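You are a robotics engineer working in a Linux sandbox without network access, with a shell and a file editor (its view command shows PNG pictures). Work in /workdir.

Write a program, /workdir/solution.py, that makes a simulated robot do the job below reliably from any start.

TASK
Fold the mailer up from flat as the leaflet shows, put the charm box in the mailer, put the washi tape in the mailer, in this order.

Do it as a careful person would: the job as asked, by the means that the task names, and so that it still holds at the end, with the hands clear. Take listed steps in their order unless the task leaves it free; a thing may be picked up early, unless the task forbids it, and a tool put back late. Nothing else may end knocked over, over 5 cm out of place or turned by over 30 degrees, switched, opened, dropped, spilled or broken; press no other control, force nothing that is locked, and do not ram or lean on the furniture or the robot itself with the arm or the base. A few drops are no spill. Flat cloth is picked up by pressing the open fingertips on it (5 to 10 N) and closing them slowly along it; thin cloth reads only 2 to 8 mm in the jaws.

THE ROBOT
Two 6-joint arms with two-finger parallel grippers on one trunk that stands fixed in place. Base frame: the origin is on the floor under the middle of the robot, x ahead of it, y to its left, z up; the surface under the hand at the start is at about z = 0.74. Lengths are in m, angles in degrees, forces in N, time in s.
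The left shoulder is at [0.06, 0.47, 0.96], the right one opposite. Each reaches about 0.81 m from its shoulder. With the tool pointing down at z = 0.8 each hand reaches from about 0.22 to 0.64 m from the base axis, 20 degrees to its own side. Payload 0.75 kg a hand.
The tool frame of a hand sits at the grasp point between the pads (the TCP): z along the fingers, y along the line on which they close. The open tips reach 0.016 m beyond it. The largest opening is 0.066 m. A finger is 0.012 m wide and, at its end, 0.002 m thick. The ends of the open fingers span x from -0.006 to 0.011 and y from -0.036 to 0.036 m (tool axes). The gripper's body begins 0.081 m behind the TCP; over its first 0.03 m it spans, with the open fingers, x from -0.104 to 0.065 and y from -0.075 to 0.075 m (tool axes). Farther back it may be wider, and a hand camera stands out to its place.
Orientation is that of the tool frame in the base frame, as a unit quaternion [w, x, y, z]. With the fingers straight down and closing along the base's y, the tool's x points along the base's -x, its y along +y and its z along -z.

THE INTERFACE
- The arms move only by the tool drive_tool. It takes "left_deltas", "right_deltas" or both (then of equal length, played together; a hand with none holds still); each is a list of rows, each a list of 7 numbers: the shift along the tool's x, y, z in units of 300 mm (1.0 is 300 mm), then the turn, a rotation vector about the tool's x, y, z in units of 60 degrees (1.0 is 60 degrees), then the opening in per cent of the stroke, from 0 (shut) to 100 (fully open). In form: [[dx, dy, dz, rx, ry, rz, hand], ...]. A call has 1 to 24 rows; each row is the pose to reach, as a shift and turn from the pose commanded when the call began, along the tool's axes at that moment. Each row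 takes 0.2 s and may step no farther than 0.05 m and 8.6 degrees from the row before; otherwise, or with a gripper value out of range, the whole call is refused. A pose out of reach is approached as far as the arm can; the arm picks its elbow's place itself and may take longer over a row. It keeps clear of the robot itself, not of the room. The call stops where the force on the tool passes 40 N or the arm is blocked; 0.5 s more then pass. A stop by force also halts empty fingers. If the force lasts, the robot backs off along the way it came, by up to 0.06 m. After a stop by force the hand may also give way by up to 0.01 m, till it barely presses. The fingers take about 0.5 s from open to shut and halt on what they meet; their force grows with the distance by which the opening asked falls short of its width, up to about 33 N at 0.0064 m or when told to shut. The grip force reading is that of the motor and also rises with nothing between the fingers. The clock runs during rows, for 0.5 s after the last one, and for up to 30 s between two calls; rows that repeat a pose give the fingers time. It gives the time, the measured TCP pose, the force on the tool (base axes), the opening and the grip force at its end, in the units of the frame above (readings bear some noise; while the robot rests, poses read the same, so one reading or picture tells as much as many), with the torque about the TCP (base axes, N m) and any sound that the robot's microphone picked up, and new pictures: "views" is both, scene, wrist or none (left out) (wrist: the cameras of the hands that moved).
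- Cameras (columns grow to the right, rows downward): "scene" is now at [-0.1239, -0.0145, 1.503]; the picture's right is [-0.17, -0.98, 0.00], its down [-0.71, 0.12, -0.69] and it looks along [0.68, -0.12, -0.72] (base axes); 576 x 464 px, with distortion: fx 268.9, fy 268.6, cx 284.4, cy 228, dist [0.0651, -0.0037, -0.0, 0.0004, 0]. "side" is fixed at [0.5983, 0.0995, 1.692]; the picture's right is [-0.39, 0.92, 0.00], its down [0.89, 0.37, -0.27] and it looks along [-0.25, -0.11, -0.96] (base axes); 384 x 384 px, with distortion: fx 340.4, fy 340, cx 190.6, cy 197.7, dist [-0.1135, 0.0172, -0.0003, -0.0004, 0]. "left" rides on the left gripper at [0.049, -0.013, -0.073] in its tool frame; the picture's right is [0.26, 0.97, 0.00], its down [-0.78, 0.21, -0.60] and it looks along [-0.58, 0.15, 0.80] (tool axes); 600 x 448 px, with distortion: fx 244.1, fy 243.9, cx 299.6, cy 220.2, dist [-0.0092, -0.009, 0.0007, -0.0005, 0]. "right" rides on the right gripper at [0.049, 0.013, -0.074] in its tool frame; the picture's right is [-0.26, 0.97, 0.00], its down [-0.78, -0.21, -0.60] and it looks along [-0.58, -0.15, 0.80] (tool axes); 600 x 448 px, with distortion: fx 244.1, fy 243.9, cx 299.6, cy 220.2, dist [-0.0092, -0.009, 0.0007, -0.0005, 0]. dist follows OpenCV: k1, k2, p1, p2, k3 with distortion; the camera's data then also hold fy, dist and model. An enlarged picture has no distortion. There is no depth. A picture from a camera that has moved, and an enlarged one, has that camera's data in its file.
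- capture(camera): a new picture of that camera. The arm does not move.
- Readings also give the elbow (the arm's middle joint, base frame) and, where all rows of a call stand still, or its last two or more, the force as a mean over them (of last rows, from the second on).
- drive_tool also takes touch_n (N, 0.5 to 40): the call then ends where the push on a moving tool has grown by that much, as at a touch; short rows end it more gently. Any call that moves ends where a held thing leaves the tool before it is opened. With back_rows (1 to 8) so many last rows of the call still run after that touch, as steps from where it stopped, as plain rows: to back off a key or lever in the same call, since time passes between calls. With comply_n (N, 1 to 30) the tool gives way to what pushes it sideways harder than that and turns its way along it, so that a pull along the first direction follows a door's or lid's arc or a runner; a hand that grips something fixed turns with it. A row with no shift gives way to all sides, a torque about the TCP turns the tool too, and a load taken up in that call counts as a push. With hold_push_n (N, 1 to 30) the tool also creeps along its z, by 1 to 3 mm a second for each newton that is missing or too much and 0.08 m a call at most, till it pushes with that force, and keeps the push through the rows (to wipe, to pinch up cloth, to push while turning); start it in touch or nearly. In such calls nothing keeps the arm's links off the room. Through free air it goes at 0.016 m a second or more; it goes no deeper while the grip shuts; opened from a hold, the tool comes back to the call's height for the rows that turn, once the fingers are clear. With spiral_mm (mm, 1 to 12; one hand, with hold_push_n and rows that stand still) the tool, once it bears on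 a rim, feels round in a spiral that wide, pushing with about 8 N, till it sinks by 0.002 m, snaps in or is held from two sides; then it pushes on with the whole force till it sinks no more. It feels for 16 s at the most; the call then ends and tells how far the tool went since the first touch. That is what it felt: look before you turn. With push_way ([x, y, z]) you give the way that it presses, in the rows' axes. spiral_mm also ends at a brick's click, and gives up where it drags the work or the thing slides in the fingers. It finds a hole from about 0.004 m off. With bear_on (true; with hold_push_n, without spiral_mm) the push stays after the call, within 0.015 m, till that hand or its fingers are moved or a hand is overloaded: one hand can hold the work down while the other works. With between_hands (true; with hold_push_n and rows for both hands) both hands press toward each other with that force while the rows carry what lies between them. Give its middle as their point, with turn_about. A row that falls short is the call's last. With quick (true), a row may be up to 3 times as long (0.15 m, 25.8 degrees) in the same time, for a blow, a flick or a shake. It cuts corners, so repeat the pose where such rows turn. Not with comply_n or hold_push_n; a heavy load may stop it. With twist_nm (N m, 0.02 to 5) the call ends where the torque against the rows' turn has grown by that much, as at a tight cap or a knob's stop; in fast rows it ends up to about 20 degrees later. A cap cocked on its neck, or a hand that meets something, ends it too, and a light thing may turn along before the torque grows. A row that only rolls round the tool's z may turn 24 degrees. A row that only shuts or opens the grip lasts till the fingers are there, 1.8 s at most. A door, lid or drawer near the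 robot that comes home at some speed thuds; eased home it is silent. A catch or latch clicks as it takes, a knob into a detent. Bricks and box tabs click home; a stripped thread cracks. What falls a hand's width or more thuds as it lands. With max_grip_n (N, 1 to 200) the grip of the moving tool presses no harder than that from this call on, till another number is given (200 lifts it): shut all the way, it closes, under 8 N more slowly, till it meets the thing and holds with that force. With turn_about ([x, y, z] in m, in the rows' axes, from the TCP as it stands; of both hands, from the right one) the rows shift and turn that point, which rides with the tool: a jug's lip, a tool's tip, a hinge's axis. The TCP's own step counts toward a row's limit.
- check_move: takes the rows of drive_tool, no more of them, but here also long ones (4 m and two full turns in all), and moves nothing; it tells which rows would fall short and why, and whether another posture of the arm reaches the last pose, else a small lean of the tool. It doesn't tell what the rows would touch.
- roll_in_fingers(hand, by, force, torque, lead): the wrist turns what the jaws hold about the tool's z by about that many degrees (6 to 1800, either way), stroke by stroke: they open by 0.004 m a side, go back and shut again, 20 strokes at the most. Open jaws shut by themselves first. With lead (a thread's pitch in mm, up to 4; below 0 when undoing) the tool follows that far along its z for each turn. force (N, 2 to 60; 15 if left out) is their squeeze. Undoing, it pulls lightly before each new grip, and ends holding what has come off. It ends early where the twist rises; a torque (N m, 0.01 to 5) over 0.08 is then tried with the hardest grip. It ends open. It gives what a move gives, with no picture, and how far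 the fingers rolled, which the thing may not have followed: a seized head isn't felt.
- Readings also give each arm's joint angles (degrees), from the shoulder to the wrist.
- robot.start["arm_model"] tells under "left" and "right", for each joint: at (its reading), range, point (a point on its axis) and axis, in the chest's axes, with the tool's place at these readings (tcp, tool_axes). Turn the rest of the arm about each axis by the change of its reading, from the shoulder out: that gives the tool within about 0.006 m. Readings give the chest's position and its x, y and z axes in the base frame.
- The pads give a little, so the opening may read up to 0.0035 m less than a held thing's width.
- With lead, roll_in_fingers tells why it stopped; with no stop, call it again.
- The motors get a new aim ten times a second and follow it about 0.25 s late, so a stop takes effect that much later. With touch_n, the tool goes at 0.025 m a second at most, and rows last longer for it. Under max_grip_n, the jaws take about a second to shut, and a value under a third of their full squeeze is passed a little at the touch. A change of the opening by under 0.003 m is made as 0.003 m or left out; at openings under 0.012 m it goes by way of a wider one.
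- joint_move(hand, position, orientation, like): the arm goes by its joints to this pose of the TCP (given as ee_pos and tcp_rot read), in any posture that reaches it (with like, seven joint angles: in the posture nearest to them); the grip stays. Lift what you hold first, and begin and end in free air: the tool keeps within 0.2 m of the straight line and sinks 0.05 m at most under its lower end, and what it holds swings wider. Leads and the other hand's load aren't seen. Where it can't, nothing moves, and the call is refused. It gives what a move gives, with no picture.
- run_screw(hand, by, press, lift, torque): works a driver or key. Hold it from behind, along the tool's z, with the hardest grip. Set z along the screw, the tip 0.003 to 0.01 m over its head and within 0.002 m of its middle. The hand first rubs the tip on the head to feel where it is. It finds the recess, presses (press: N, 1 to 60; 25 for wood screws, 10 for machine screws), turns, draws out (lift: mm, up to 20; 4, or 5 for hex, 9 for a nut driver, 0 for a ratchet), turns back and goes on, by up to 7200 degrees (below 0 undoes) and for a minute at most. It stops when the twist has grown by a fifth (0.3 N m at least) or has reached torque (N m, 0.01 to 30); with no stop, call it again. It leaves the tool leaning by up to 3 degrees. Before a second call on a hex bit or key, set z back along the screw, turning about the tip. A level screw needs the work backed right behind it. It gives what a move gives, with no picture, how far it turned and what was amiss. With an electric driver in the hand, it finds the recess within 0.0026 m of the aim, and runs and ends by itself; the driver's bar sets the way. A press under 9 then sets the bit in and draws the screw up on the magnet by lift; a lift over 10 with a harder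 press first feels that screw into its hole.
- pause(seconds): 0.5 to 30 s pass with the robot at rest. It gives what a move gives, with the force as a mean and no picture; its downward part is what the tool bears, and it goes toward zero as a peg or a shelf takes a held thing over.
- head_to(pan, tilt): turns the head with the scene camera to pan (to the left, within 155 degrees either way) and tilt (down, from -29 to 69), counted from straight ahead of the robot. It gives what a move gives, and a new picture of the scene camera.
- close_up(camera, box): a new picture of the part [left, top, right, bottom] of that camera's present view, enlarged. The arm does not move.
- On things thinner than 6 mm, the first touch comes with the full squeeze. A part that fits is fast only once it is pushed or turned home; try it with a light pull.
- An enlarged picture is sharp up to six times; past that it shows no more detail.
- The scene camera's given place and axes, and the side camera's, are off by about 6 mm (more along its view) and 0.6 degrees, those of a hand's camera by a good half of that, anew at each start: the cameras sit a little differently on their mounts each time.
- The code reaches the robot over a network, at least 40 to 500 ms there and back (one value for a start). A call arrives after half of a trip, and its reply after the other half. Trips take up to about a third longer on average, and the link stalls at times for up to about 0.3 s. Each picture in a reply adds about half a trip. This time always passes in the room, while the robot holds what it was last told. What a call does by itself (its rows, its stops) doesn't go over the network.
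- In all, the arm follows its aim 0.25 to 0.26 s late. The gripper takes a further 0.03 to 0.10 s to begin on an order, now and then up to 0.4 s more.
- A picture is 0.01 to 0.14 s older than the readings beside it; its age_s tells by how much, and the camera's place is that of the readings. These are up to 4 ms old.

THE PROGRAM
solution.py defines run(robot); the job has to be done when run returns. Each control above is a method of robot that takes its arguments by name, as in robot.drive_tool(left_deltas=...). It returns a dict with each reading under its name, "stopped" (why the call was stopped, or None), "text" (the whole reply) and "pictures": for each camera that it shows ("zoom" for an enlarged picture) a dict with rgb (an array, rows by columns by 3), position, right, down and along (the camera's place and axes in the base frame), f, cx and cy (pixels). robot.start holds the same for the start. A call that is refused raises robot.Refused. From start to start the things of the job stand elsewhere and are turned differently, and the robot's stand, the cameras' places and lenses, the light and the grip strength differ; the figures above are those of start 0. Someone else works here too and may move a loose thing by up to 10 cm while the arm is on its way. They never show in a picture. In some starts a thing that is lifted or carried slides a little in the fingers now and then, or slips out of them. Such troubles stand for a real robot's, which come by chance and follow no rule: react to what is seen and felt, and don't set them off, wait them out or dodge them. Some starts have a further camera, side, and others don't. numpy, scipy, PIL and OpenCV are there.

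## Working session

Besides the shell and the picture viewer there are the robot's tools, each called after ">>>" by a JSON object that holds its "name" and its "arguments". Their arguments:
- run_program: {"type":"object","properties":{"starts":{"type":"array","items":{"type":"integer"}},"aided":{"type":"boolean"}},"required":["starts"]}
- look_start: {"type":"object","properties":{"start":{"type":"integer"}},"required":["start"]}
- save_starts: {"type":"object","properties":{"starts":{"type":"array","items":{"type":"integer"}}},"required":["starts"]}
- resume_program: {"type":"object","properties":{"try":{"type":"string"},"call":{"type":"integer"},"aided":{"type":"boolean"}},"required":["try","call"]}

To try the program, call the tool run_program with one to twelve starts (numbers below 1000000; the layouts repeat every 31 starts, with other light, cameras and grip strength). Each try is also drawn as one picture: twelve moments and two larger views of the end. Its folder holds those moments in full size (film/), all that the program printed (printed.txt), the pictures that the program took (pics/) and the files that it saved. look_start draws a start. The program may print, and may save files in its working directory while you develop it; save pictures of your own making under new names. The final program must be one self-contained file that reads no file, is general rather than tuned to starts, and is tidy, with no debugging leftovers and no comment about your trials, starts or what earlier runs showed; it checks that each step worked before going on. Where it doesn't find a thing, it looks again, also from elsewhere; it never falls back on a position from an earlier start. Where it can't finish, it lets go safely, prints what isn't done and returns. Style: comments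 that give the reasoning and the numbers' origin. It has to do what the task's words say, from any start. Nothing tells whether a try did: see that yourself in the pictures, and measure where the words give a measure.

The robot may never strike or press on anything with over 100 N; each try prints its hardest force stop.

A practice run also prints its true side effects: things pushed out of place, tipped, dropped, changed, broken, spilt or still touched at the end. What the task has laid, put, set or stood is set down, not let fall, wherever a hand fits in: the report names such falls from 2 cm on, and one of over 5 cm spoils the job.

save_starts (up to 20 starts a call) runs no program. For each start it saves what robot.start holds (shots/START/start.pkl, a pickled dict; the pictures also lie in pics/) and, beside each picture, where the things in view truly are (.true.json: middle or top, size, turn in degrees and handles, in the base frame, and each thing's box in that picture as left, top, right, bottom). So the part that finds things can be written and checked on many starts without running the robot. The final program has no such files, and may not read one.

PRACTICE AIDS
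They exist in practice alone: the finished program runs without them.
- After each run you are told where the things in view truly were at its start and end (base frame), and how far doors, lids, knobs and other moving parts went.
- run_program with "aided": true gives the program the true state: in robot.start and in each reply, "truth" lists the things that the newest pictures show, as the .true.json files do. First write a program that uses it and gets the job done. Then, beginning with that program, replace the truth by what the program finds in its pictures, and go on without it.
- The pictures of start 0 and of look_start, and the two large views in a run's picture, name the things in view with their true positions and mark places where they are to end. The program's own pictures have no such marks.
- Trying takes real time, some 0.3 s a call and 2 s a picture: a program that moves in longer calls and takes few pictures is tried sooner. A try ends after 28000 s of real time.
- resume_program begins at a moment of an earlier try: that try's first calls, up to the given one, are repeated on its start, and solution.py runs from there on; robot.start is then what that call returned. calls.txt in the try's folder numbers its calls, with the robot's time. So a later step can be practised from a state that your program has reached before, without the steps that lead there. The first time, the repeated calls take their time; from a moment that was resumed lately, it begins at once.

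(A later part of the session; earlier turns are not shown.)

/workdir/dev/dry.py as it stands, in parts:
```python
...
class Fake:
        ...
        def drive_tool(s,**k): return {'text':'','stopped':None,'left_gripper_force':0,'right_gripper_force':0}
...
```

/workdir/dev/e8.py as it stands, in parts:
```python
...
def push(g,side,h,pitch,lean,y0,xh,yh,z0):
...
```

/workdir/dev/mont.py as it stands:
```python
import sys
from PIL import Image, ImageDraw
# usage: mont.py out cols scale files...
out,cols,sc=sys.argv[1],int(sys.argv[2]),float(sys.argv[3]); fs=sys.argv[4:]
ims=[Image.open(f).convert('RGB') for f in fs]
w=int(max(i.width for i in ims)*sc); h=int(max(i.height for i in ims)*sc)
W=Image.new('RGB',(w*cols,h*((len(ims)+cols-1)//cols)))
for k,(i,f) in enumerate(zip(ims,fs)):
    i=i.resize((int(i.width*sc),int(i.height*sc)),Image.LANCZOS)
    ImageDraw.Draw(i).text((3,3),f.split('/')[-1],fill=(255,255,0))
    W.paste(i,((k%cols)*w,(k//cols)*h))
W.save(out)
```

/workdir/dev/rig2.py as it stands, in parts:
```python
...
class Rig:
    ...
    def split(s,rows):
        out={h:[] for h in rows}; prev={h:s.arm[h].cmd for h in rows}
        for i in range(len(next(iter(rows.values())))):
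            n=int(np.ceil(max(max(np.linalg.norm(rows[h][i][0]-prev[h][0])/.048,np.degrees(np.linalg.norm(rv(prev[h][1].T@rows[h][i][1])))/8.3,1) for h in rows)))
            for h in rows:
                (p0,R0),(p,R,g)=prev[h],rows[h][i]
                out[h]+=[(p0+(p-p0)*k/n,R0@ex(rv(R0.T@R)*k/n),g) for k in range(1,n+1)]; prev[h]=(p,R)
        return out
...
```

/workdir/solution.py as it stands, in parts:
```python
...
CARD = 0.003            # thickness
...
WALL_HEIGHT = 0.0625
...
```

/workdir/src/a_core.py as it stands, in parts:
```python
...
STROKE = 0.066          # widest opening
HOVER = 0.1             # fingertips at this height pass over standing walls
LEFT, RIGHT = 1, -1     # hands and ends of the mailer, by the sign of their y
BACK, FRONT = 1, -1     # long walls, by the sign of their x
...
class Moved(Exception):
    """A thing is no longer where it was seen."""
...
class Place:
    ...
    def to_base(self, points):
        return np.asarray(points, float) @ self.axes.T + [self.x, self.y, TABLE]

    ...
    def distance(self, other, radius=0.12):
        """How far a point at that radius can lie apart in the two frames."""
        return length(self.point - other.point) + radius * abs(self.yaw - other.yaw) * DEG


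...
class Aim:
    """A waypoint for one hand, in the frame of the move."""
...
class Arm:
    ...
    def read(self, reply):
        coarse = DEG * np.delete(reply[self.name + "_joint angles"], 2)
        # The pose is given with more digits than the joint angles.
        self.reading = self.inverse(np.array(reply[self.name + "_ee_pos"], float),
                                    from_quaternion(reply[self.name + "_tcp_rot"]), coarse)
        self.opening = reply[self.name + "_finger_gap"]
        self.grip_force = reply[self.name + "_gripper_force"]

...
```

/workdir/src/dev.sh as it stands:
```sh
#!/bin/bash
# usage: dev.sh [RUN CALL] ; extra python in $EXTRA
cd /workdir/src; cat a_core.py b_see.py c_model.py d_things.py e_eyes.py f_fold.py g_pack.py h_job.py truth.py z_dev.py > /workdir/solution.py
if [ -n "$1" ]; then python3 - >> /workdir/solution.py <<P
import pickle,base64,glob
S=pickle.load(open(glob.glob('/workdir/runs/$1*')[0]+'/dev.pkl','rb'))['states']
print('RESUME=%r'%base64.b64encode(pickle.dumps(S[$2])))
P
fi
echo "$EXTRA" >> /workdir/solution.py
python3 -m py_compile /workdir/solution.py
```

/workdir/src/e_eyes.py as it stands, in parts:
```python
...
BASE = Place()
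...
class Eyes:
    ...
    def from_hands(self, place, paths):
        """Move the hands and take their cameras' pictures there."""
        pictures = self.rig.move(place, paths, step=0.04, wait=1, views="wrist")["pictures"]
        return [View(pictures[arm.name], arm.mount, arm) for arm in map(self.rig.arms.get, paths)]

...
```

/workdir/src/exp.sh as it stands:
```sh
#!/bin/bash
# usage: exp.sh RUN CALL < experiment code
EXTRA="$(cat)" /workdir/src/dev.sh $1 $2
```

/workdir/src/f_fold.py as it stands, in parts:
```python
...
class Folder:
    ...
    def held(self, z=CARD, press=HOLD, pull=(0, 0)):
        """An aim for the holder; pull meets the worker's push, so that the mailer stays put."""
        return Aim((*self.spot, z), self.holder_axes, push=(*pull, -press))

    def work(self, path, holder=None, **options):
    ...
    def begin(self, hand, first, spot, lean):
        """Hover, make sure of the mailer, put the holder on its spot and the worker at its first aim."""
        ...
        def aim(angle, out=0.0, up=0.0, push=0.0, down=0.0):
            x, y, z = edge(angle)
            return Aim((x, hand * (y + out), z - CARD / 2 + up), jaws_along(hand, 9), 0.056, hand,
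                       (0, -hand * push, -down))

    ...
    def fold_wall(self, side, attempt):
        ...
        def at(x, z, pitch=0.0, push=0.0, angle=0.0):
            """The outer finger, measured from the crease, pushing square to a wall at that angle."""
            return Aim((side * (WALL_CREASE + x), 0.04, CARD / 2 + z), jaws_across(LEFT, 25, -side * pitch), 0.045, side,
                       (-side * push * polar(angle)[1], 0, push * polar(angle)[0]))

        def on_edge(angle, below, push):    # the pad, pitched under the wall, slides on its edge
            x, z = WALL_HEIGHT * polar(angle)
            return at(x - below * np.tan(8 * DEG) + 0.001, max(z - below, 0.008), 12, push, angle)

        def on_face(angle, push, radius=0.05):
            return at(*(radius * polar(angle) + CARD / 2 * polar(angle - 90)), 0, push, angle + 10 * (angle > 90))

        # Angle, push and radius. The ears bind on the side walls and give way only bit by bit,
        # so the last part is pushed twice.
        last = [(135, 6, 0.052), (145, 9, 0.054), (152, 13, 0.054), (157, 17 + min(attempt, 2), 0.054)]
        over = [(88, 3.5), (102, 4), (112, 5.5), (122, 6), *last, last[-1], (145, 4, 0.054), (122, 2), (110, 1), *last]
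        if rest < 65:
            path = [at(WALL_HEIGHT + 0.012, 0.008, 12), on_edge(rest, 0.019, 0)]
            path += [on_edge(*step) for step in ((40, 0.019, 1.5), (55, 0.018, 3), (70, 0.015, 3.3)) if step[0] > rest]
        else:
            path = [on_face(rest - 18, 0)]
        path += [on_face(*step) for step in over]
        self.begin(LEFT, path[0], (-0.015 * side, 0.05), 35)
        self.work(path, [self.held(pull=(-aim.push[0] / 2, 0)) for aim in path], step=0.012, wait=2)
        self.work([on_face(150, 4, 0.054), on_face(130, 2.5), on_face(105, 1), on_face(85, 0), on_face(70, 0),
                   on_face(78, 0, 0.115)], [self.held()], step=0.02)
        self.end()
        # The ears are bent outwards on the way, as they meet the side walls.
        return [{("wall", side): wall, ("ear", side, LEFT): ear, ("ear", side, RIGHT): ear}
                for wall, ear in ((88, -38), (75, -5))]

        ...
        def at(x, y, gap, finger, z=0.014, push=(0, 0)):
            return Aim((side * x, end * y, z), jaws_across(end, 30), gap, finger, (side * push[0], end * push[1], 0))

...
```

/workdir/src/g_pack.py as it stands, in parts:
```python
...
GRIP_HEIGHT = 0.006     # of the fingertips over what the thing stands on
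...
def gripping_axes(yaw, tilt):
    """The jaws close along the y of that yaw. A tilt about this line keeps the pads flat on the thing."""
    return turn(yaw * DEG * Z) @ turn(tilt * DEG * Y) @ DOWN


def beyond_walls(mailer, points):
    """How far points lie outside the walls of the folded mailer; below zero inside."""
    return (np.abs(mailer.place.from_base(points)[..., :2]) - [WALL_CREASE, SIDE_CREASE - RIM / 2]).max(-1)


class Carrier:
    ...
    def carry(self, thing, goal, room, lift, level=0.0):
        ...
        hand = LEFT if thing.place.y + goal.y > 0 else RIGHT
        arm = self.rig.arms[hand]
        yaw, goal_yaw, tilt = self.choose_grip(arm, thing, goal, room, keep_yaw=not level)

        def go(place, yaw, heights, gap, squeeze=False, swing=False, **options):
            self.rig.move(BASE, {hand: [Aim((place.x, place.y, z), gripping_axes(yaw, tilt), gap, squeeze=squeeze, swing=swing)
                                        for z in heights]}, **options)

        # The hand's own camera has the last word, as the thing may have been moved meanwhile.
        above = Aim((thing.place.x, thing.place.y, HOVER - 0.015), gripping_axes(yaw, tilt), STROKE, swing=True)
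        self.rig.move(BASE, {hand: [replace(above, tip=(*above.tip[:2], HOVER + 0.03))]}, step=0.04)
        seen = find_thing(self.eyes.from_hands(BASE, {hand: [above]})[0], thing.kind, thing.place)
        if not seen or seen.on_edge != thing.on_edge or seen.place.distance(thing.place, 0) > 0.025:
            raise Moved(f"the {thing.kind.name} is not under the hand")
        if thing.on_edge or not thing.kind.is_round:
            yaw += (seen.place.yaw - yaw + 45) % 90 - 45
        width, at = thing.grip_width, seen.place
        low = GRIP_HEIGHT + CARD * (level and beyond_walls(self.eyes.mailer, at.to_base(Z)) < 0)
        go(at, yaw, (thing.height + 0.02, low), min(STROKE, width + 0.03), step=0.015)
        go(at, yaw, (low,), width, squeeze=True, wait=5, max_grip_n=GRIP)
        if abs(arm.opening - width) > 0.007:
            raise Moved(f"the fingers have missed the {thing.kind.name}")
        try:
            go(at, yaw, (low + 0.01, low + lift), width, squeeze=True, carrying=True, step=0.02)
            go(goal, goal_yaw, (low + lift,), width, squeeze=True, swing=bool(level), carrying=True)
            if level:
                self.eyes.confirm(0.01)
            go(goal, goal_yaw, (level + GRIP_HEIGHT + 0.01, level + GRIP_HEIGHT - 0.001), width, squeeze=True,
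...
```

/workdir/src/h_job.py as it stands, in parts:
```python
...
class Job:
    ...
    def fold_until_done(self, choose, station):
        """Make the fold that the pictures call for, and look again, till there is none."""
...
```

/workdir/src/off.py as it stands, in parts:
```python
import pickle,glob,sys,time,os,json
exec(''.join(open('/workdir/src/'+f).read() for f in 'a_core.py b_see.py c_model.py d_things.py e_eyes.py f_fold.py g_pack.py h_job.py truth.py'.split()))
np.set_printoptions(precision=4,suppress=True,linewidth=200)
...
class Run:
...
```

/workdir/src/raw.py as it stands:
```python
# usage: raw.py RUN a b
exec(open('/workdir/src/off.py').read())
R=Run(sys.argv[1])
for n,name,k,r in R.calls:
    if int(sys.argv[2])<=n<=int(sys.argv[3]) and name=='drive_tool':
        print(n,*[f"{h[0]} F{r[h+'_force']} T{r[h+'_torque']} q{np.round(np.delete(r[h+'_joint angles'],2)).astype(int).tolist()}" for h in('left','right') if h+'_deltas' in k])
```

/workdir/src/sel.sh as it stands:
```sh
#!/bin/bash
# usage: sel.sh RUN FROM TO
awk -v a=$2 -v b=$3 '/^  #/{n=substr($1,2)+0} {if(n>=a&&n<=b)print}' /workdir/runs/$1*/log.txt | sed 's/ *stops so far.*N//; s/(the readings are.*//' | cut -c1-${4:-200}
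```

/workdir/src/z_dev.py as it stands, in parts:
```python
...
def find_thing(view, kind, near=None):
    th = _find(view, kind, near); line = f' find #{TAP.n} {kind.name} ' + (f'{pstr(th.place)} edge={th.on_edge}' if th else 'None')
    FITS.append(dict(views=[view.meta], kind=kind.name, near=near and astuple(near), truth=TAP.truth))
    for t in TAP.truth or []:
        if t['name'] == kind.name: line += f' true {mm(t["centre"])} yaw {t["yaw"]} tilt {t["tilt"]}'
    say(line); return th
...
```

```bash
cd /workdir/src; for r in 058_start0 058_start1 058_start9 058_start5; do echo == $r; awk '/^fold_wall/{p=1} /^ LOOK/{p=0} p' /workdir/runs/$r/log.txt | grep -v '^ conf' | sed 's/ *stops so far.*N//; s/(the readings are.*//; s/rim [0-9/-]* //' | cut -c1-230 | grep -v '1[5-9]r L(.* 1[0-9][0-9]) ' | head -14; done
```

```text
== 058_start0
fold_wall [1, 0] after #102 t=189.6
  #105 t=200 11r L(117 41 11) e(-2 1 -3) g44.8/0.2 F8 R(-15 -49 3) e(0 1 -0) g0.0/25.9 F21  20 0 | 13 0 0 0 | 0 0 0 1 @395,15,6 
  #106 t=205 24r L(1 46 31) e(6 6 7) g45.2/2.0 F11 R(-16 -47 3) e(-1 3 0) g0.0/25.9 F21  148 0 | -34 -34 0 1 | 0 0 1 1 @391,18,8 
  #107 t=208 14r L(-1 46 24) e(5 6 0) g46.0/3.9 F22 R(-16 -47 3) e(-1 3 0) g0.0/25.8 F20  156 0 | -57 -57 0 1 | 0 0 1 1 @390,18,9 
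  #108 t=212 13r L(69 39 112) e(0 -1 -1) g44.7/0.1 F3 R(-16 -47 3) e(-1 3 0) g0.0/25.8 F19  86 0 | -35 -35 0 1 | 0 0 1 1 @390,18,9 
  #109 t=214 8r R(-18 -49 122) e(-3 1 2) g0.0/26.0 F3  86 0 | -35 -35 0 1 | 0 0 1 1 @391,18,9 
fold_wall [1, 1] after #111 t=218.2
  #114 t=230 11r L(64 40 45) e(0 0 -2) g44.7/0.1 F3 R(-14 -51 3) e(1 -1 -0) g0.0/25.6 F21  86 0 | -35 -35 0 1 | 0 0 1 1 @391,18,9 
  #115 t=236 24r L(1 45 30) e(6 5 6) g45.6/2.9 F12 R(-14 -50 3) e(1 0 0) g0.0/25.5 F19  151 0 | -48 -48 0 1 | 0 1 0 0 @389,20,9 
  #116 t=238 6r L(-4 47 22) e(1 7 -2) g45.8/3.8 F24 R(-13 -50 3) e(2 0 0) g0.0/26.0 F19  161 0 | -79 -79 0 1 | 0 1 0 0 @389,20,10 
  #117 t=241 13r L(69 40 113) e(-0 0 -1) g44.7/0.1 F4 R(-14 -50 3) e(1 0 0) g0.0/26.2 F19  93 0 | -41 -41 0 1 | 0 1 0 0 @389,20,10 
  #118 t=243 8r R(-16 -50 121) e(-1 0 1) g0.0/26.2 F4  93 0 | -41 -41 0 1 | 0 0 0 0 @389,20,9 
fold_wall [-1, 0] after #165 t=346.1
  #168 t=356 11r L(-120 40 12) e(-1 0 -2) g46.0/0.5 F4 R(15 -50 3) e(0 -0 0) g0.0/23.5 F19  92 17 | -41 -41 9 1 | 0 0 0 0 @465,3,-6 
== 058_start1
fold_wall [1, 0] after #88 t=181.7
  #91 t=192 11r L(120 40 15) e(1 -0 1) g44.9/0.1 F3 R(-14 -49 4) e(1 1 1) g0.0/25.4 F18  22 0 | 12 0 0 0 | 0 0 0 1 @408,24,4 
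  #92 t=198 24r L(-1 46 31) e(4 6 7) g45.6/2.4 F7 R(-17 -47 4) e(-2 3 1) g0.0/24.8 F23  147 0 | -30 -30 0 1 | 0 0 1 1 @402,27,7 
  #93 t=201 14r L(4 44 34) e(9 4 10) g45.2/0.6 F3 R(-16 -43 8) e(-1 7 5) g0.0/0.1 F2  140 0 | -15 -16 0 1 | 0 1 1 1 @401,27,8 stopped in row 10 (right hand): the force on the tool passed its limit at 4
 !! fold_wall: Blocked stopped in row 10 (right hand): the force on the tool passed its limit at 40 N 
withdraw [] after #93 t=200.6
  #94 t=203 9r L(4 61 127) e(-0 1 -3) g57.1/0.0 F3  79 0 | -4 -12 0 1 | -0 -0 1 0 @367,22,13 
  #95 t=206 10r R(-19 -71 125) e(1 -5 -5) g0.0/0.0 F3  79 0 | -4 -12 0 1 | 0 0 1 0 @366,21,13 
fold_wall [1, 1] after #114 t=241.2
  #117 t=251 11r L(69 40 44) e(-1 -0 0) g44.2/0.1 F3 R(-15 -49 4) e(0 1 1) g0.0/25.3 F20  78 0 | -4 -12 0 1 | 0 0 1 1 @405,12,7 
  #118 t=256 24r L(4 44 32) e(9 4 8) g45.2/3.5 F13 R(-15 -48 4) e(-0 2 1) g0.0/25.2 F23  146 0 | -28 -28 0 1 | 0 0 1 1 @405,13,8 
  #119 t=258 6r L(-3 45 21) e(2 5 -3) g45.9/4.7 F22 R(-15 -47 4) e(-0 3 1) g0.0/25.1 F22  161 0 | -76 -76 0 1 | 0 0 1 1 @404,14,8 
  #120 t=262 13r L(70 39 113) e(1 -1 -1) g44.2/0.1 F4 R(-15 -47 4) e(-0 3 1) g0.0/25.2 F18  90 0 | -37 -37 0 1 | 0 0 1 1 @404,14,8 
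  #121 t=264 8r R(-18 -48 120) e(-3 2 0) g0.0/25.2 F4  90 0 | -37 -37 0 1 | 0 0 1 1 @404,15,8 
== 058_start9
fold_wall [1, 0] after #80 t=161.4
  #83 t=171 11r L(119 40 11) e(0 0 -3) g44.8/0.3 F12 R(-16 -48 4) e(-1 2 1) g0.0/24.2 F18  16 0 | 13 0 0 0 | 0 0 0 0 @403,27,6 
  #84 t=177 24r L(0 46 31) e(5 6 7) g45.2/1.8 F10 R(-16 -47 4) e(-1 3 1) g0.0/23.4 F24  148 0 | -33 -33 0 1 | 0 0 1 0 @401,28,7 
  #85 t=180 14r L(5 44 34) e(10 4 10) g44.8/0.2 F4 R(-17 -44 6) e(-2 6 3) g0.0/0.0 F1  140 0 | -16 -16 0 1 | 0 1 1 0 @400,29,8 stopped in row 10 (right hand): the force on the tool passed its limit at 4
 !! fold_wall: Blocked stopped in row 10 (right hand): the force on the tool passed its limit at 40 N 
withdraw [] after #85 t=179.6
  #86 t=182 8r L(5 62 127) e(-1 1 -3) g56.8/0.0 F3  79 0 | -6 -13 0 1 | 0 0 0 0 @385,32,17 
  #87 t=185 10r R(-20 -69 128) e(0 -3 -2) g0.0/0.0 F3  79 0 | -6 -13 0 1 | -0 -0 0 0 @384,32,17 
fold_wall [1, 1] after #106 t=217.5
  #109 t=226 11r L(71 40 43) e(1 -0 -1) g44.4/0.0 F3 R(-14 -49 4) e(1 1 1) g0.0/22.9 F20  78 0 | -6 -13 0 1 | 0 0 1 0 @396,13,7 
  #110 t=232 24r L(5 43 35) e(11 3 11) g45.2/1.9 F10 R(-14 -49 4) e(1 1 1) g0.0/22.9 F21  142 0 | -21 -21 0 1 | 0 0 1 0 @396,13,7 
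  #111 t=234 7r L(-3 44 22) e(2 4 -2) g46.0/4.3 F22 R(-14 -49 4) e(1 1 1) g0.0/23.2 F22  161 0 | -76 -76 0 1 | 0 0 1 0 @396,13,7 
  #112 t=237 13r L(69 38 112) e(-1 -2 -2) g44.4/0.2 F4 R(-14 -49 4) e(1 1 1) g0.0/23.5 F22  90 0 | -37 -37 0 1 | 0 0 1 0 @396,13,7 
  #113 t=240 8r R(-14 -49 120) e(1 1 -0) g0.0/23.3 F4  90 0 | -37 -37 0 1 | 0 0 1 0 @396,14,7 
== 058_start5
fold_wall [1, 0] after #88 t=186.3
  #91 t=198 11r L(119 41 13) e(-0 1 -2) g45.4/0.1 F4 R(-15 -48 3) e(-0 2 0) g0.0/25.5 F19  22 0 | 12 0 0 0 | 0 0 0 0 @395,23,6 
  #92 t=203 24r L(-1 46 31) e(4 6 7) g45.7/0.6 F11 R(-17 -47 3) e(-2 3 0) g0.0/26.2 F21  148 0 | -34 -34 0 1 | 0 0 1 0 @391,25,8 
  #93 t=207 14r L(-2 44 25) e(3 4 1) g46.8/5.1 F21 R(-17 -47 3) e(-2 3 0) g0.0/25.6 F22  155 0 | -54 -54 0 1 | 0 0 1 0 @391,25,8 
  #94 t=210 13r L(69 40 113) e(-1 -0 -1) g45.4/0.0 F4 R(-17 -47 3) e(-2 3 0) g0.0/26.0 F18  87 0 | -34 -34 0 1 | 0 0 1 0 @390,26,9 
  #95 t=213 8r R(-17 -47 120) e(-2 3 0) g0.0/25.6 F3  87 0 | -34 -34 0 1 | 0 0 1 0 @391,27,9 
fold_wall [-1, 0] after #140 t=322.9
  #143 t=334 11r L(-121 42 13) e(-2 2 -1) g46.1/0.0 F3 R(16 -49 3) e(1 1 0) g0.0/24.4 F18  86 20 | -34 -34 9 1 | 0 0 1 0 @460,7,-6 
  #144 t=339 24r L(-2 35 28) e(-7 -5 4) g43.9/0.2 F12 R(17 -49 3) e(2 1 0) g0.0/24.4 F16  86 153 | -34 -34 -51 -51 | 0 0 1 0 @461,7,-7 
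  #145 t=343 14r L(1 39 21) e(-4 -1 -3) g45.0/4.0 F24 R(17 -49 3) e(2 1 -0) g0.0/24.2 F18  86 161 | -34 -34 -78 -78 | 0 0 1 0 @461,7,-7 
  #146 t=346 13r L(-68 42 114) e(2 2 0) g43.9/0.0 F4 R(16 -49 3) e(1 1 0) g0.0/24.4 F19  86 89 | -34 -34 -38 -38 | 0 0 1 0 @461,7,-7 
  #147 t=348 8r R(15 -48 118) e(0 2 -2) g0.0/24.4 F3  86 89 | -34 -34 -38 -38 | 0 0 1 0 @462,8,-7 
```

```bash
cd /workdir/src; python3 raw.py 058_start1 91 93; python3 raw.py 058_start9 83 85;  python3 raw.py 058_start5 91 93; python3 raw.py 058_start5 143 145; python3 - <<'P'
exec(open('/workdir/src/off.py').read())
R=Run('058_start1')
for n,name,k,r in R.calls:
    if n==93:
        print(r['stopped']); 
        np.set_printoptions(precision=1,suppress=True,linewidth=200)
        print(np.c_[np.array(k['right_deltas'])*[300,300,300,60,60,60,1], np.array(k['left_deltas'])*[300,300,300,60,60,60,1]])
P
```

```text
91 l F[-1.5, 1.2, 2.1] T[0.07, 0.04, -0.02] q[32, 64, 45, 30, 68, -64] r F[-0.9, -0.8, 18.3] T[0.27, 0.25, -0.03] q[46, 42, 95, 58, 22, -4]
92 l F[2.9, 1.4, 6.3] T[-0.03, -0.37, 0.02] q[43, 37, 93, 30, 34, -67] r F[-4.6, -2.8, 22.1] T[0.07, 0.34, 0.13] q[46, 42, 95, 56, 23, -3]
93 l F[-1.2, 1.7, 1.8] T[-0.01, -0.15, 0.03] q[43, 38, 92, 30, 36, -67] r F[-0.4, 0.1, 1.9] T[0.03, 0.02, 0.06] q[46, 42, 95, 57, 23, -3]
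83 l F[-10.0, 6.3, 3.6] T[0.03, 0.0, 0.04] q[31, 64, 45, 29, 70, -62] r F[-2.2, 0.3, 18.0] T[0.22, 0.2, 0.0] q[45, 43, 93, 57, 27, -8]
84 l F[1.2, 3.5, 9.6] T[0.01, -0.43, 0.06] q[42, 37, 93, 29, 36, -65] r F[-4.0, -3.3, 23.7] T[0.11, 0.27, 0.02] q[45, 43, 93, 57, 26, -8]
85 l F[-1.7, 2.0, 3.0] T[-0.03, -0.13, 0.1] q[42, 38, 92, 29, 38, -65] r F[0.4, 0.5, 0.6] T[0.01, 0.07, 0.11] q[45, 43, 93, 57, 26, -8]
91 l F[-2.8, 2.6, 1.9] T[0.07, 0.05, 0.03] q[32, 62, 49, 28, 68, -68] r F[-1.4, -1.3, 19.0] T[0.09, 0.25, 0.05] q[45, 42, 95, 60, 26, -11]
92 l F[2.4, 3.2, 10.0] T[0.04, -0.4, 0.03] q[44, 37, 94, 27, 36, -69] r F[-4.1, -3.0, 20.4] T[0.11, 0.28, 0.17] q[45, 42, 95, 60, 26, -11]
93 l F[10.5, -6.6, 17.5] T[-0.02, -0.43, -0.26] q[44, 38, 94, 28, 35, -70] r F[-5.0, -2.5, 20.9] T[0.08, 0.16, -0.03] q[45, 42, 95, 59, 26, -10]
143 l F[-1.3, 1.3, 1.8] T[0.06, 0.05, 0.03] q[51, 34, 106, 33, 20, -87] r F[-1.9, -1.2, 18.1] T[0.23, 0.15, -0.07] q[39, 47, 84, 50, 26, 5]
144 l F[3.3, -9.4, 7.0] T[0.04, 0.2, 0.01] q[40, 51, 66, 22, 54, -79] r F[0.8, -0.3, 16.4] T[0.2, -0.06, -0.16] q[39, 47, 84, 50, 26, 5]
145 l F[-10.5, 0.1, 21.9] T[0.09, 0.79, 0.17] q[40, 52, 65, 22, 54, -79] r F[4.1, 0.7, 17.4] T[0.14, 0.11, 0.02] q[38, 47, 84, 51, 26, 4]
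stopped in row 10 (right hand): the force on the tool passed its limit at 40 N (the readings are from after the stop); the commanded pose is now the measured one
[[  1.    0.1   0.3   0.    0.1  -0.1   0.   -6.    6.5  -7.1  -0.9  -0.9  -0.   68.2]
 [  1.9   0.2   0.5   0.    0.3  -0.1   0.  -12.2  12.5 -14.3  -1.9  -1.8  -0.   68.2]
 [  2.1   0.2   0.5   0.    0.3  -0.1   0.   -9.   20.4 -11.8  -1.4  -1.3  -0.4  68.2]
 [  2.3   0.2   0.6   0.    0.4  -0.1   0.  -11.5  30.4 -17.1  -1.5  -1.4  -0.5  68.2]
 [  3.4   0.3   0.9   0.1   0.5  -0.2   0.  -14.   42.8 -23.4  -2.   -1.7  -0.5  68.2]
 [  1.1   0.1   0.3   0.    0.2  -0.1   0.  -15.3  22.4 -21.2  -1.3  -1.8   0.3  68.2]
 [ -1.2  -0.1  -0.3  -0.   -0.2   0.1   0.  -10.3   6.1 -12.1  -0.1  -1.    0.4  68.2]
 [ -1.9  -0.2  -0.5  -0.   -0.3   0.1   0.   -2.6  -5.6  -2.2   0.7  -0.1   0.4  68.2]
 [ -2.1  -0.2  -0.5  -0.   -0.3   0.1   0.    6.8 -11.4   8.8   1.7   1.1   0.2  68.2]
 [ -2.3  -0.2  -0.6  -0.   -0.3   0.1   0.   15.6 -17.2  18.7   2.6   2.1  -0.   68.2]
 [ -2.1  -0.2  -0.6  -0.   -0.3   0.1   0.   20.2 -20.   22.8   3.    2.7  -0.1  68.2]
 [ -1.9  -0.2  -0.5  -0.   -0.3   0.1   0.   24.8 -22.8  26.9   3.4   3.2  -0.1  68.2]
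 [ -1.9  -0.2  -0.5  -0.   -0.3   0.1   0.   24.8 -22.8  26.9   3.4   3.2  -0.1  68.2]
 [ -1.9  -0.2  -0.5  -0.   -0.3   0.1   0.   24.8 -22.8  26.9   3.4   3.2  -0.1  68.2]]
```

```bash
cd /workdir/src; python3 - <<'P'
exec(open('/workdir/src/off.py').read())
R=Run('058_start1')
k=[k for n,name,k,r in R.calls if n==93][0]
open('/workdir/solution.py','w').write(f'''
import numpy as np
K={k!r}
def show(r): print(r['t'],r['stopped'],r['left_force'],r['right_force'],r['right_torque'],r['right_ee_pos'],[l for l in r['text'].split(chr(10)) if 'stop' in l or 'clear' in l])
def run(robot):
    k=dict(K); k['left_deltas']=k['left_deltas'][:9]; k['right_deltas']=k['right_deltas'][:9]; k['views']='both'
    show(robot.drive_tool(**k))
    robot.close_up(camera='scene',box=[200,120,420,320])
    robot.capture(camera='side')
    for i in (9,10,11):
        L=(np.array(K['left_deltas'][i])-K['left_deltas'][i-1]); L[6]=K['left_deltas'][i][6]
        show(robot.drive_tool(left_deltas=[L.tolist()],views='none'))
    robot.close_up(camera='scene',box=[200,120,420,320])
''')
P
```

```text
(no output)
```

>>> {"name": "resume_program", "arguments": {"try": "058_start1", "call": 92}}

```text
start 1: the program ran to its end; ended at 205 s after 7 calls; force stops 0; side effects: kit box is still touched; kit box back is still touched; picture: runs/064_start1/film.png
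truly, at the start (base frame, m): mailer middle [0.393, 0.08, 0.741], turned -123.0 degrees; charm box middle [0.369, 0.342, 0.753], turned 58.0 degrees; mailer inside top [0.396, 0.078, 0.743], turned -123.0 degrees; washi tape middle [0.318, -0.252, 0.75], turned 15.0 degrees; mailer right wall top middle [0.298, -0.067, 0.741], turned to 0.0 degrees (shut 90.0, open 0.0); mailer right back ear middle [0.401, -0.085, 0.741], turned to 0.0 degrees (shut 90.0, open 0.0); mailer right outer wall middle [0.317, -0.037, 0.741], turned to 0.0 degrees (shut 90.0, open 0.0); mailer left front ear middle [0.385, 0.246, 0.741], turned to 0.0 degrees (shut 90.0, open 0.0); mailer right inner wall middle [0.279, -0.095, 0.741], turned to 0.0 degrees (shut 90.0, open 0.0); mailer left wall top middle [0.488, 0.227, 0.741], turned to 0.0 degrees (shut 90.0, open 0.0); mailer left outer wall middle [0.469, 0.198, 0.741], turned to 0.0 degrees (shut 90.0, open 0.0); mailer left inner wall middle [0.506, 0.256, 0.741], turned to 0.0 degrees (shut 90.0, open 0.0); mailer right front ear middle [0.238, 0.02, 0.741], turned to 0.0 degrees (shut 90.0, open 0.0); mailer back wall middle [0.475, 0.027, 0.741], turned to 0.0 degrees (shut 90.0, open 0.0); mailer left back ear middle [0.547, 0.141, 0.741], turned to 0.0 degrees (shut 90.0, open 0.0); mailer front wall middle [0.31, 0.134, 0.741], turned to 0.0 degrees (shut 90.0, open 0.0)
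truly, at the end (base frame, m): mailer middle [0.4, 0.028, 0.741], turned -82.0 degrees; charm box middle [0.38, 0.382, 0.753], turned 57.0 degrees; mailer inside top [0.404, 0.029, 0.743], turned -82.0 degrees; washi tape middle [0.318, -0.252, 0.75], turned 15.0 degrees; mailer back wall middle [0.437, 0.033, 0.752], turned to 160.0 degrees (shut 90.0, open 0.0); mailer left back ear middle [0.432, 0.147, 0.779], turned to -73.8 degrees (shut 90.0, open 0.0); mailer right outer wall middle [0.42, -0.111, 0.742], turned to 0.5 degrees (shut 90.0, open 0.0); mailer right back ear middle [0.464, -0.077, 0.779], turned to -73.8 degrees (shut 90.0, open 0.0); mailer left outer wall middle [0.38, 0.167, 0.742], turned to 0.4 degrees (shut 90.0, open 0.0); mailer front wall middle [0.303, 0.014, 0.742], turned to 0.1 degrees (shut 90.0, open 0.0); mailer right front ear middle [0.324, -0.119, 0.742], turned to 1.1 degrees (shut 90.0, open 0.0); mailer right wall top middle [0.425, -0.145, 0.742], turned to 0.6 degrees (shut 90.0, open 0.0); mailer left wall top middle [0.375, 0.201, 0.742], turned to 0.8 degrees (shut 90.0, open 0.0); mailer left front ear middle [0.285, 0.148, 0.742], turned to 0.0 degrees (shut 90.0, open 0.0); mailer right inner wall middle [0.43, -0.179, 0.743], turned to -0.0 degrees (shut 90.0, open 0.0); mailer left inner wall middle [0.37, 0.235, 0.743], turned to -0.1 degrees (shut 90.0, open 0.0)
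truly, parts that move: mailer right wall top turns from 90 (shut) to 0 (open) degrees: 0 at the start, 0 to 0.8 on the way, 0.6 at the end; mailer right back ear turns from 90 (shut) to 0 (open) degrees: 0 at the start, -73.8 to 0.1 on the way, -73.8 at the end; mailer right outer wall turns from 90 (shut) to 0 (open) degrees: 0 at the start, -0.1 to 0.5 on the way, 0.5 at the end; mailer left front ear turns from 90 (shut) to 0 (open) degrees: 0 at the start, 0 to 0 on the way, 0 at the end; mailer right inner wall turns from 90 (shut) to 0 (open) degrees: 0 at the start, 0 to 0 on the way, -0 at the end; mailer left wall top turns from 90 (shut) to 0 (open) degrees: 0 at the start, 0 to 0.9 on the way, 0.8 at the end; mailer left outer wall turns from 90 (shut) to 0 (open) degrees: 0 at the start, 0 to 0.4 on the way, 0.4 at the end; mailer left inner wall turns from 90 (shut) to 0 (open) degrees: 0 at the start, -0.1 to 0 on the way, -0.1 at the end
200.5 None [10.3, -5.8, 10.3] [-3.5, -3.0, 20.7] [0.13, 0.37, 0.1] [0.391, -0.0327, 0.7586] []
202.6 None [9.5, -2.5, 18.2] [-3.6, -1.5, 19.7] [0.17, 0.38, 0.08] [0.391, -0.0326, 0.7585] []
203.6 None [11.1, -5.0, 16.1] [-4.2, -1.5, 20.8] [0.12, 0.34, 0.06] [0.391, -0.0326, 0.7585] []
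204.5 None [13.0, -7.6, 13.9] [-4.0, -1.6, 20.1] [0.16, 0.31, 0.08] [0.3908, -0.0325, 0.7586] []
```

```bash
cd /workdir/runs/064_start1; ls pics film; python3 /workdir/dev/mont.py /tmp/m.png 2 0.8 $(ls pics/*zoom*.png | tail -1) $(ls pics/*side*.png | tail -1) $(ls pics/*_right.png | tail -1) $(ls film/*.png | tail -1)
```

```text
film:
00_0s.png
01_14s.png
02_36s.png
03_48s.png
04_65s.png
05_80s.png
06_99s.png
07_115s.png
08_141s.png
09_162s.png
10_192s.png
11_205s.png

pics:
119_left.json
119_left.png
119_right.json
119_right.png
119_scene.json
119_scene.png
120_zoom.json
120_zoom.png
121_side.json
121_side.png
125_zoom.json
125_zoom.png
```

View /tmp/m.png

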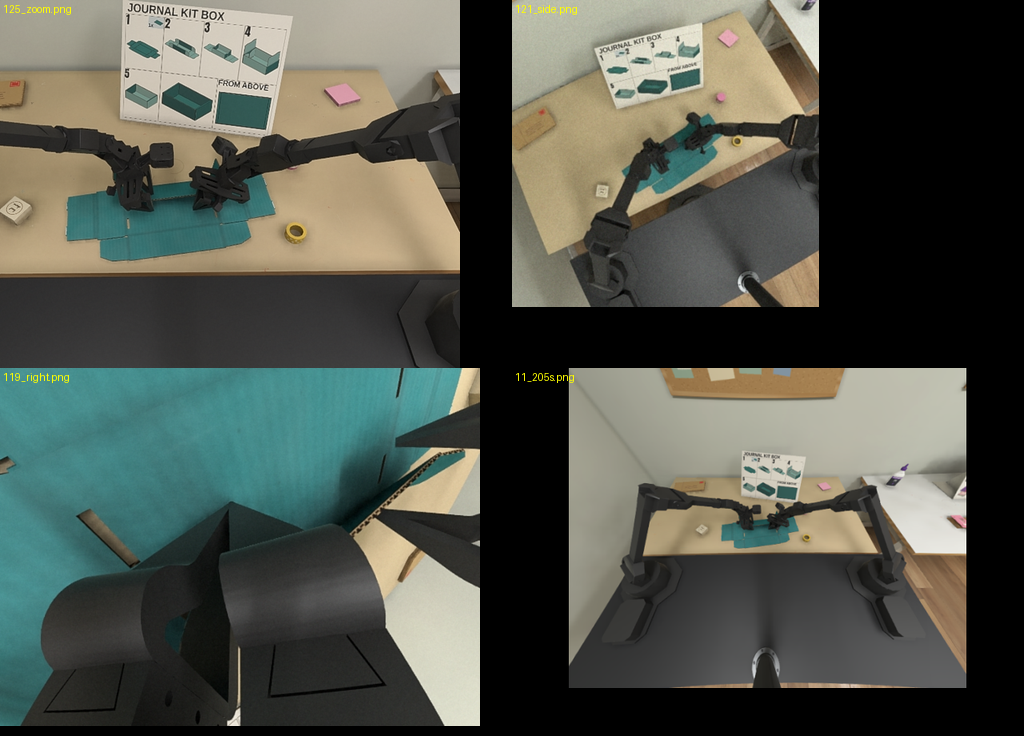

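```bash
cd /workdir/src; python3 - <<'P'
exec(open('/workdir/src/off.py').read())
R=Run('058_start1')
k=[k for n,name,k,r in R.calls if n==93][0]
open('/workdir/solution.py','w').write(f'''
import numpy as np
K={k!r}
def show(r): print(r['t'],(r['stopped'] or '')[:40],r['left_force'],r['right_force'])
def run(robot):
    L=np.array(K['left_deltas']); Rr=np.array(K['right_deltas'])
    L2=np.vstack([L,[[0,0,0,0,0,0,L[0,6]]]]); R2=np.vstack([Rr,np.zeros((1,7))])
    for name,r in (('still',0),('still',0),('still',0),('moving',1),('moving',1),('moving',1)):
        rep=robot.drive_tool(left_deltas=L2.tolist(),right_deltas=(R2*r).tolist()); print(name,end=' '); show(rep)
        if rep['stopped']: break
''')
P
```

```text
(no output)
```

>>> {"name": "resume_program", "arguments": {"try": "058_start1", "call": 92}}

```text
start 1: the program ran to its end; ended at 221 s after 6 calls; force stops 0; side effects: kit box is still touched; kit box back is still touched; picture: runs/065_start1/film.png
truly, at the start (base frame, m): mailer middle [0.393, 0.08, 0.741], turned -123.0 degrees; charm box middle [0.369, 0.342, 0.753], turned 58.0 degrees; mailer inside top [0.396, 0.078, 0.743], turned -123.0 degrees; washi tape middle [0.318, -0.252, 0.75], turned 15.0 degrees; mailer right wall top middle [0.298, -0.067, 0.741], turned to 0.0 degrees (shut 90.0, open 0.0); mailer right back ear middle [0.401, -0.085, 0.741], turned to 0.0 degrees (shut 90.0, open 0.0); mailer right outer wall middle [0.317, -0.037, 0.741], turned to 0.0 degrees (shut 90.0, open 0.0); mailer left front ear middle [0.385, 0.246, 0.741], turned to 0.0 degrees (shut 90.0, open 0.0); mailer right inner wall middle [0.279, -0.095, 0.741], turned to 0.0 degrees (shut 90.0, open 0.0); mailer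 left wall top middle [0.488, 0.227, 0.741], turned to 0.0 degrees (shut 90.0, open 0.0); mailer left outer wall middle [0.469, 0.198, 0.741], turned to 0.0 degrees (shut 90.0, open 0.0); mailer left inner wall middle [0.506, 0.256, 0.741], turned to 0.0 degrees (shut 90.0, open 0.0); mailer right front ear middle [0.238, 0.02, 0.741], turned to 0.0 degrees (shut 90.0, open 0.0); mailer back wall middle [0.475, 0.027, 0.741], turned to 0.0 degrees (shut 90.0, open 0.0); mailer left back ear middle [0.547, 0.141, 0.741], turned to 0.0 degrees (shut 90.0, open 0.0); mailer front wall middle [0.31, 0.134, 0.741], turned to 0.0 degrees (shut 90.0, open 0.0)
truly, at the end (base frame, m): mailer middle [0.401, 0.028, 0.741], turned -82.0 degrees; charm box middle [0.38, 0.382, 0.753], turned 57.0 degrees; mailer inside top [0.405, 0.028, 0.743], turned -82.0 degrees; washi tape middle [0.318, -0.252, 0.75], turned 15.0 degrees; mailer back wall middle [0.438, 0.033, 0.753], turned to 157.9 degrees (shut 90.0, open 0.0); mailer right outer wall middle [0.42, -0.111, 0.742], turned to 0.1 degrees (shut 90.0, open 0.0); mailer left back ear middle [0.434, 0.148, 0.779], turned to -70.7 degrees (shut 90.0, open 0.0); mailer right back ear middle [0.465, -0.079, 0.779], turned to -70.7 degrees (shut 90.0, open 0.0); mailer left outer wall middle [0.381, 0.166, 0.741], turned to 0.0 degrees (shut 90.0, open 0.0); mailer front wall middle [0.304, 0.014, 0.742], turned to 0.1 degrees (shut 90.0, open 0.0); mailer right front ear middle [0.324, -0.119, 0.742], turned to 1.1 degrees (shut 90.0, open 0.0); mailer right wall top middle [0.425, -0.145, 0.742], turned to 0.7 degrees (shut 90.0, open 0.0); mailer left wall top middle [0.377, 0.201, 0.742], turned to 0.9 degrees (shut 90.0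, open 0.0); mailer left front ear middle [0.286, 0.148, 0.742], turned to 0.0 degrees (shut 90.0, open 0.0); mailer right inner wall middle [0.43, -0.179, 0.742], turned to -0.0 degrees (shut 90.0, open 0.0); mailer left inner wall middle [0.372, 0.235, 0.742], turned to -0.0 degrees (shut 90.0, open 0.0)
truly, parts that move: mailer right wall top turns from 90 (shut) to 0 (open) degrees: 0 at the start, 0 to 0.7 on the way, 0.7 at the end; mailer right back ear turns from 90 (shut) to 0 (open) degrees: 0 at the start, -71.8 to 0 on the way, -70.7 at the end; mailer right outer wall turns from 90 (shut) to 0 (open) degrees: 0 at the start, 0 to 0.1 on the way, 0.1 at the end; mailer left front ear turns from 90 (shut) to 0 (open) degrees: 0 at the start, 0 to 0 on the way, 0 at the end; mailer right inner wall turns from 90 (shut) to 0 (open) degrees: 0 at the start, 0 to 0 on the way, -0 at the end; mailer left wall top turns from 90 (shut) to 0 (open) degrees: 0 at the start, 0 to 0.9 on the way, 0.9 at the end; mailer left outer wall turns from 90 (shut) to 0 (open) degrees: 0 at the start, 0 to 0 on the way, 0 at the end; mailer left inner wall turns from 90 (shut) to 0 (open) degrees: 0 at the start, 0 to 0 on the way, -0 at the end
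still 201.7  [5.5, -2.1, 3.4] [-3.9, -3.3, 21.7]
still 205.4  [5.2, -2.9, 3.1] [-4.1, -1.6, 20.9]
still 209.2  [6.1, -3.7, 3.0] [-3.2, -2.3, 20.1]
moving 213.0  [4.5, -1.4, 2.4] [-5.3, -2.1, 19.9]
moving 216.8  [5.8, -2.1, 1.5] [-2.2, -1.0, 21.6]
moving 220.5  [3.9, -2.2, 2.5] [-4.8, -3.4, 21.5]
```

```bash
cd /workdir/src; python3 - <<'P'
s=open('f_fold.py').read()
a=s.index('        # Angle, push and radius.'); b=s.index("        self.work([on_face(150, 4")
s=s[:a]+'''        def push_through(path, **options):
            self.work(path, [self.held(pull=(-aim.push[0] / 2, 0)) for aim in path], **options)

        if rest < 65:
            path = [at(WALL_HEIGHT + 0.012, 0.008, 12), on_edge(rest, 0.019, 0)]
            path += [on_edge(*step) for step in ((40, 0.019, 1.5), (55, 0.018, 3), (70, 0.015, 3.3)) if step[0] > rest]
        else:
            path = [on_face(rest - 18, 0)]
        self.begin(LEFT, path[0], (-0.015 * side, 0.05), 35)
        path += [on_face(88, 3.5), on_face(102, 4), on_face(112, 5.5)]
        # The ears bind on the side walls and give way only bit by bit, so the last part is pushed twice.
        for lead in (path, [on_face(145, 4, 0.054), on_face(122, 2), on_face(110, 1)]):
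            push_through(lead + [on_face(122, 5)], step=0.012)
            self.work([on_face(angle, push, 0.054) for angle, push in
                       ((135, 6), (145, 9), (152, 13), (157, 17 + min(attempt, 2)))], [self.held()], step=0.005, wait=2)
'''+s[b:]
open('f_fold.py','w').write(s)
P
cat > x_wall.py <<'E'
def experiment(job):
    job.make_room=lambda:None
    job.attempts.clear()
    try: job.fold_until_done(partial(job.next_for_wall, BACK), job.stations[BACK])
    except GiveUp as e: print(e)
E
./exp.sh 058_start1 88 < x_wall.py
```

```text
(no output)
```

>>> {"name": "resume_program", "arguments": {"try": "058_start1", "call": 88, "aided": true}}

```text
start 1: the program ran to its end; ended at 218 s after 14 calls; force stops 0; side effects: none; picture: runs/066_start1/film.png
truly, at the start (base frame, m): mailer middle [0.393, 0.08, 0.741], turned -123.0 degrees; charm box middle [0.369, 0.342, 0.753], turned 58.0 degrees; mailer inside top [0.396, 0.078, 0.743], turned -123.0 degrees; washi tape middle [0.318, -0.252, 0.75], turned 15.0 degrees; mailer right wall top middle [0.298, -0.067, 0.741], turned to 0.0 degrees (shut 90.0, open 0.0); mailer right back ear middle [0.401, -0.085, 0.741], turned to 0.0 degrees (shut 90.0, open 0.0); mailer right outer wall middle [0.317, -0.037, 0.741], turned to 0.0 degrees (shut 90.0, open 0.0); mailer left front ear middle [0.385, 0.246, 0.741], turned to 0.0 degrees (shut 90.0, open 0.0); mailer right inner wall middle [0.279, -0.095, 0.741], turned to 0.0 degrees (shut 90.0, open 0.0); mailer left wall top middle [0.488, 0.227, 0.741], turned to 0.0 degrees (shut 90.0, open 0.0); mailer left outer wall middle [0.469, 0.198, 0.741], turned to 0.0 degrees (shut 90.0, open 0.0); mailer left inner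 wall middle [0.506, 0.256, 0.741], turned to 0.0 degrees (shut 90.0, open 0.0); mailer right front ear middle [0.238, 0.02, 0.741], turned to 0.0 degrees (shut 90.0, open 0.0); mailer back wall middle [0.475, 0.027, 0.741], turned to 0.0 degrees (shut 90.0, open 0.0); mailer left back ear middle [0.547, 0.141, 0.741], turned to 0.0 degrees (shut 90.0, open 0.0); mailer front wall middle [0.31, 0.134, 0.741], turned to 0.0 degrees (shut 90.0, open 0.0)
truly, at the end (base frame, m): mailer middle [0.402, 0.028, 0.742], turned -83.0 degrees; charm box middle [0.38, 0.382, 0.753], turned 57.0 degrees; mailer inside top [0.406, 0.028, 0.743], turned -83.0 degrees; washi tape middle [0.318, -0.252, 0.75], turned 15.0 degrees; mailer right inner wall middle [0.429, -0.18, 0.742], turned to -0.0 degrees (shut 90.0, open 0.0); mailer left inner wall middle [0.375, 0.235, 0.742], turned to -0.0 degrees (shut 90.0, open 0.0); mailer left wall top middle [0.379, 0.201, 0.742], turned to 0.9 degrees (shut 90.0, open 0.0); mailer right wall top middle [0.424, -0.146, 0.742], turned to 0.7 degrees (shut 90.0, open 0.0); mailer left back ear middle [0.47, 0.166, 0.772], turned to -38.2 degrees (shut 90.0, open 0.0); mailer left outer wall middle [0.384, 0.166, 0.742], turned to -0.0 degrees (shut 90.0, open 0.0); mailer right outer wall middle [0.42, -0.111, 0.742], turned to 0.2 degrees (shut 90.0, open 0.0); mailer right back ear middle [0.503, -0.089, 0.772], turned to -38.2 degrees (shut 90.0, open 0.0); mailer right front ear middle [0.323, -0.119, 0.742], turned to 1.1 degrees (shut 90.0, open 0.0); sequin pot middle [0.53, -0.28, 0.759], turned -90.0 degrees; mailer left front ear middle [0.289, 0.149, 0.742], turned to 0.0 degrees (shut 90.0, open 0.0); mailer back wall middle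 [0.468, 0.036, 0.773], turned to 89.3 degrees (shut 90.0, open 0.0)
truly, parts that move: mailer right wall top turns from 90 (shut) to 0 (open) degrees: 0 at the start, 0 to 0.8 on the way, 0.7 at the end; mailer right back ear turns from 90 (shut) to 0 (open) degrees: 0 at the start, -76.1 to 0.1 on the way, -38.2 at the end; mailer right outer wall turns from 90 (shut) to 0 (open) degrees: 0 at the start, -0.1 to 0.6 on the way, 0.2 at the end; mailer left front ear turns from 90 (shut) to 0 (open) degrees: 0 at the start, 0 to 0 on the way, 0 at the end; mailer right inner wall turns from 90 (shut) to 0 (open) degrees: 0 at the start, 0 to 0 on the way, -0 at the end; mailer left wall top turns from 90 (shut) to 0 (open) degrees: 0 at the start, 0 to 2 on the way, 0.9 at the end; mailer left outer wall turns from 90 (shut) to 0 (open) degrees: 0 at the start, -2.5 to 0 on the way, -0 at the end; mailer left inner wall turns from 90 (shut) to 0 (open) degrees: 0 at the start, 0 to 0 on the way, -0 at the end
```

```bash
cd /workdir/src; ./sel.sh 066_start1 1 400 170 | grep -v '^ conf\|^ find\|^ LOOK\|1[789]r L'
```

```text
  #90 t=185 2r L(-1 199 140) e(-1 -1 0) g66.0/0.2 F6 R(1 -202 140) e(1 -2 0) g66.0/0.0 F4  22 nan | 12 0 0 0 | 0 0 0 1 rim 0/1 @407,23,4 
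     est    21    1 |  11    0    0    0 |   0    0    0    0
     true   22  nan |  12    0    0    0 |   0    0    0    1
fold_wall [1, 0] after #91 t=184.9
  #94 t=194 11r L(120 40 15) e(1 -0 1) g43.9/0.0 F2 R(-17 -49 4) e(-2 1 1) g0.0/25.1 F20  22 0 | 12 0 0 0 | 0 0 0 1 rim 0/1 @407,24,4 
  #95 t=198 15r L(26 45 49) e(7 5 5) g44.9/3.1 F10 R(-18 -47 4) e(-3 3 1) g0.0/24.9 F25  109 0 | 12 0 0 1 | -2 1 2 1 rim 2/1 @403,26,6 
  #96 t=201 11r L(-3 45 27) e(2 5 3) g44.9/3.0 F25 R(-19 -47 4) e(-4 3 1) g0.0/24.7 F21  151 0 | -41 -41 0 1 | 0 0 1 1 rim 1/1 @402,26,7 
  #97 t=204 9r L(11 42 39) e(-7 2 -5) g44.5/0.8 F8 R(-19 -47 4) e(-4 3 1) g0.0/25.5 F23  130 0 | -34 -34 0 1 | 0 0 1 1 rim 1/1 @402,27,7 
  #98 t=207 11r L(-7 43 21) e(-2 3 -3) g45.2/3.7 F22 R(-19 -46 4) e(-4 4 1) g0.0/25.1 F21  161 0 | -76 -76 0 1 | 0 0 1 1 rim 1/1 @402,27,7 
  #99 t=210 13r L(67 39 111) e(-2 -1 -3) g43.9/0.2 F4 R(-19 -46 4) e(-4 4 1) g0.0/25.1 F23  89 0 | -38 -38 0 1 | 0 0 1 1 rim 1/1 @402,27,7 
  #100 t=212 8r R(-19 -47 121) e(-4 3 1) g0.0/24.9 F4  89 0 | -38 -38 0 1 | -0 0 1 1 rim 1/1 @402,28,7 
     est    90    1 | -39  -38    0    1 |   0    0    0    0
     true   89  nan | -38  -38    0    1 |  -0    0    1    1
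END #102 t=216.8
```

```bash
cd /workdir/src; python3 - <<'P'
s=open('g_pack.py').read()
a=s.index("        # The hand's own camera has the last word"); b=s.index("        go(at, yaw, (low,), width, squeeze=True, wait=5")
s=s[:a]+'''        def sight(place, yaw, z):
            aim = Aim((place.x, place.y, z), gripping_axes(yaw, tilt), min(STROKE, width + 0.03))
            return find_thing(self.eyes.from_hands(BASE, {hand: [aim]})[0], thing.kind, place)

        # The hand's own camera has the last word, as the thing may have been moved meanwhile.
        width = thing.grip_width
        go(thing.place, yaw, (HOVER + 0.03,), STROKE, swing=True, step=0.04)
        seen = sight(thing.place, yaw, HOVER - 0.015)
        if not seen or seen.on_edge != thing.on_edge or seen.place.distance(thing.place, 0) > 0.025:
            raise Moved(f"the {thing.kind.name} is not under the hand")
        if thing.on_edge or not thing.kind.is_round:
            yaw += (seen.place.yaw - yaw + 45) % 90 - 45
        at = seen.place
        seen = sight(at, yaw, thing.height + 0.015)
        if seen and seen.place.distance(at, 0) > 0.008:
            raise Moved(f"the {thing.kind.name} is not between the fingers")
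        low = GRIP_HEIGHT + CARD * (level and beyond_walls(self.eyes.mailer, at.to_base(Z)) < 0)
        go(at, yaw, (low,), min(STROKE, width + 0.03), step=0.012)
'''+s[b:]
open('g_pack.py','w').write(s)
P
./dev.sh
```

```text
(no output)
```

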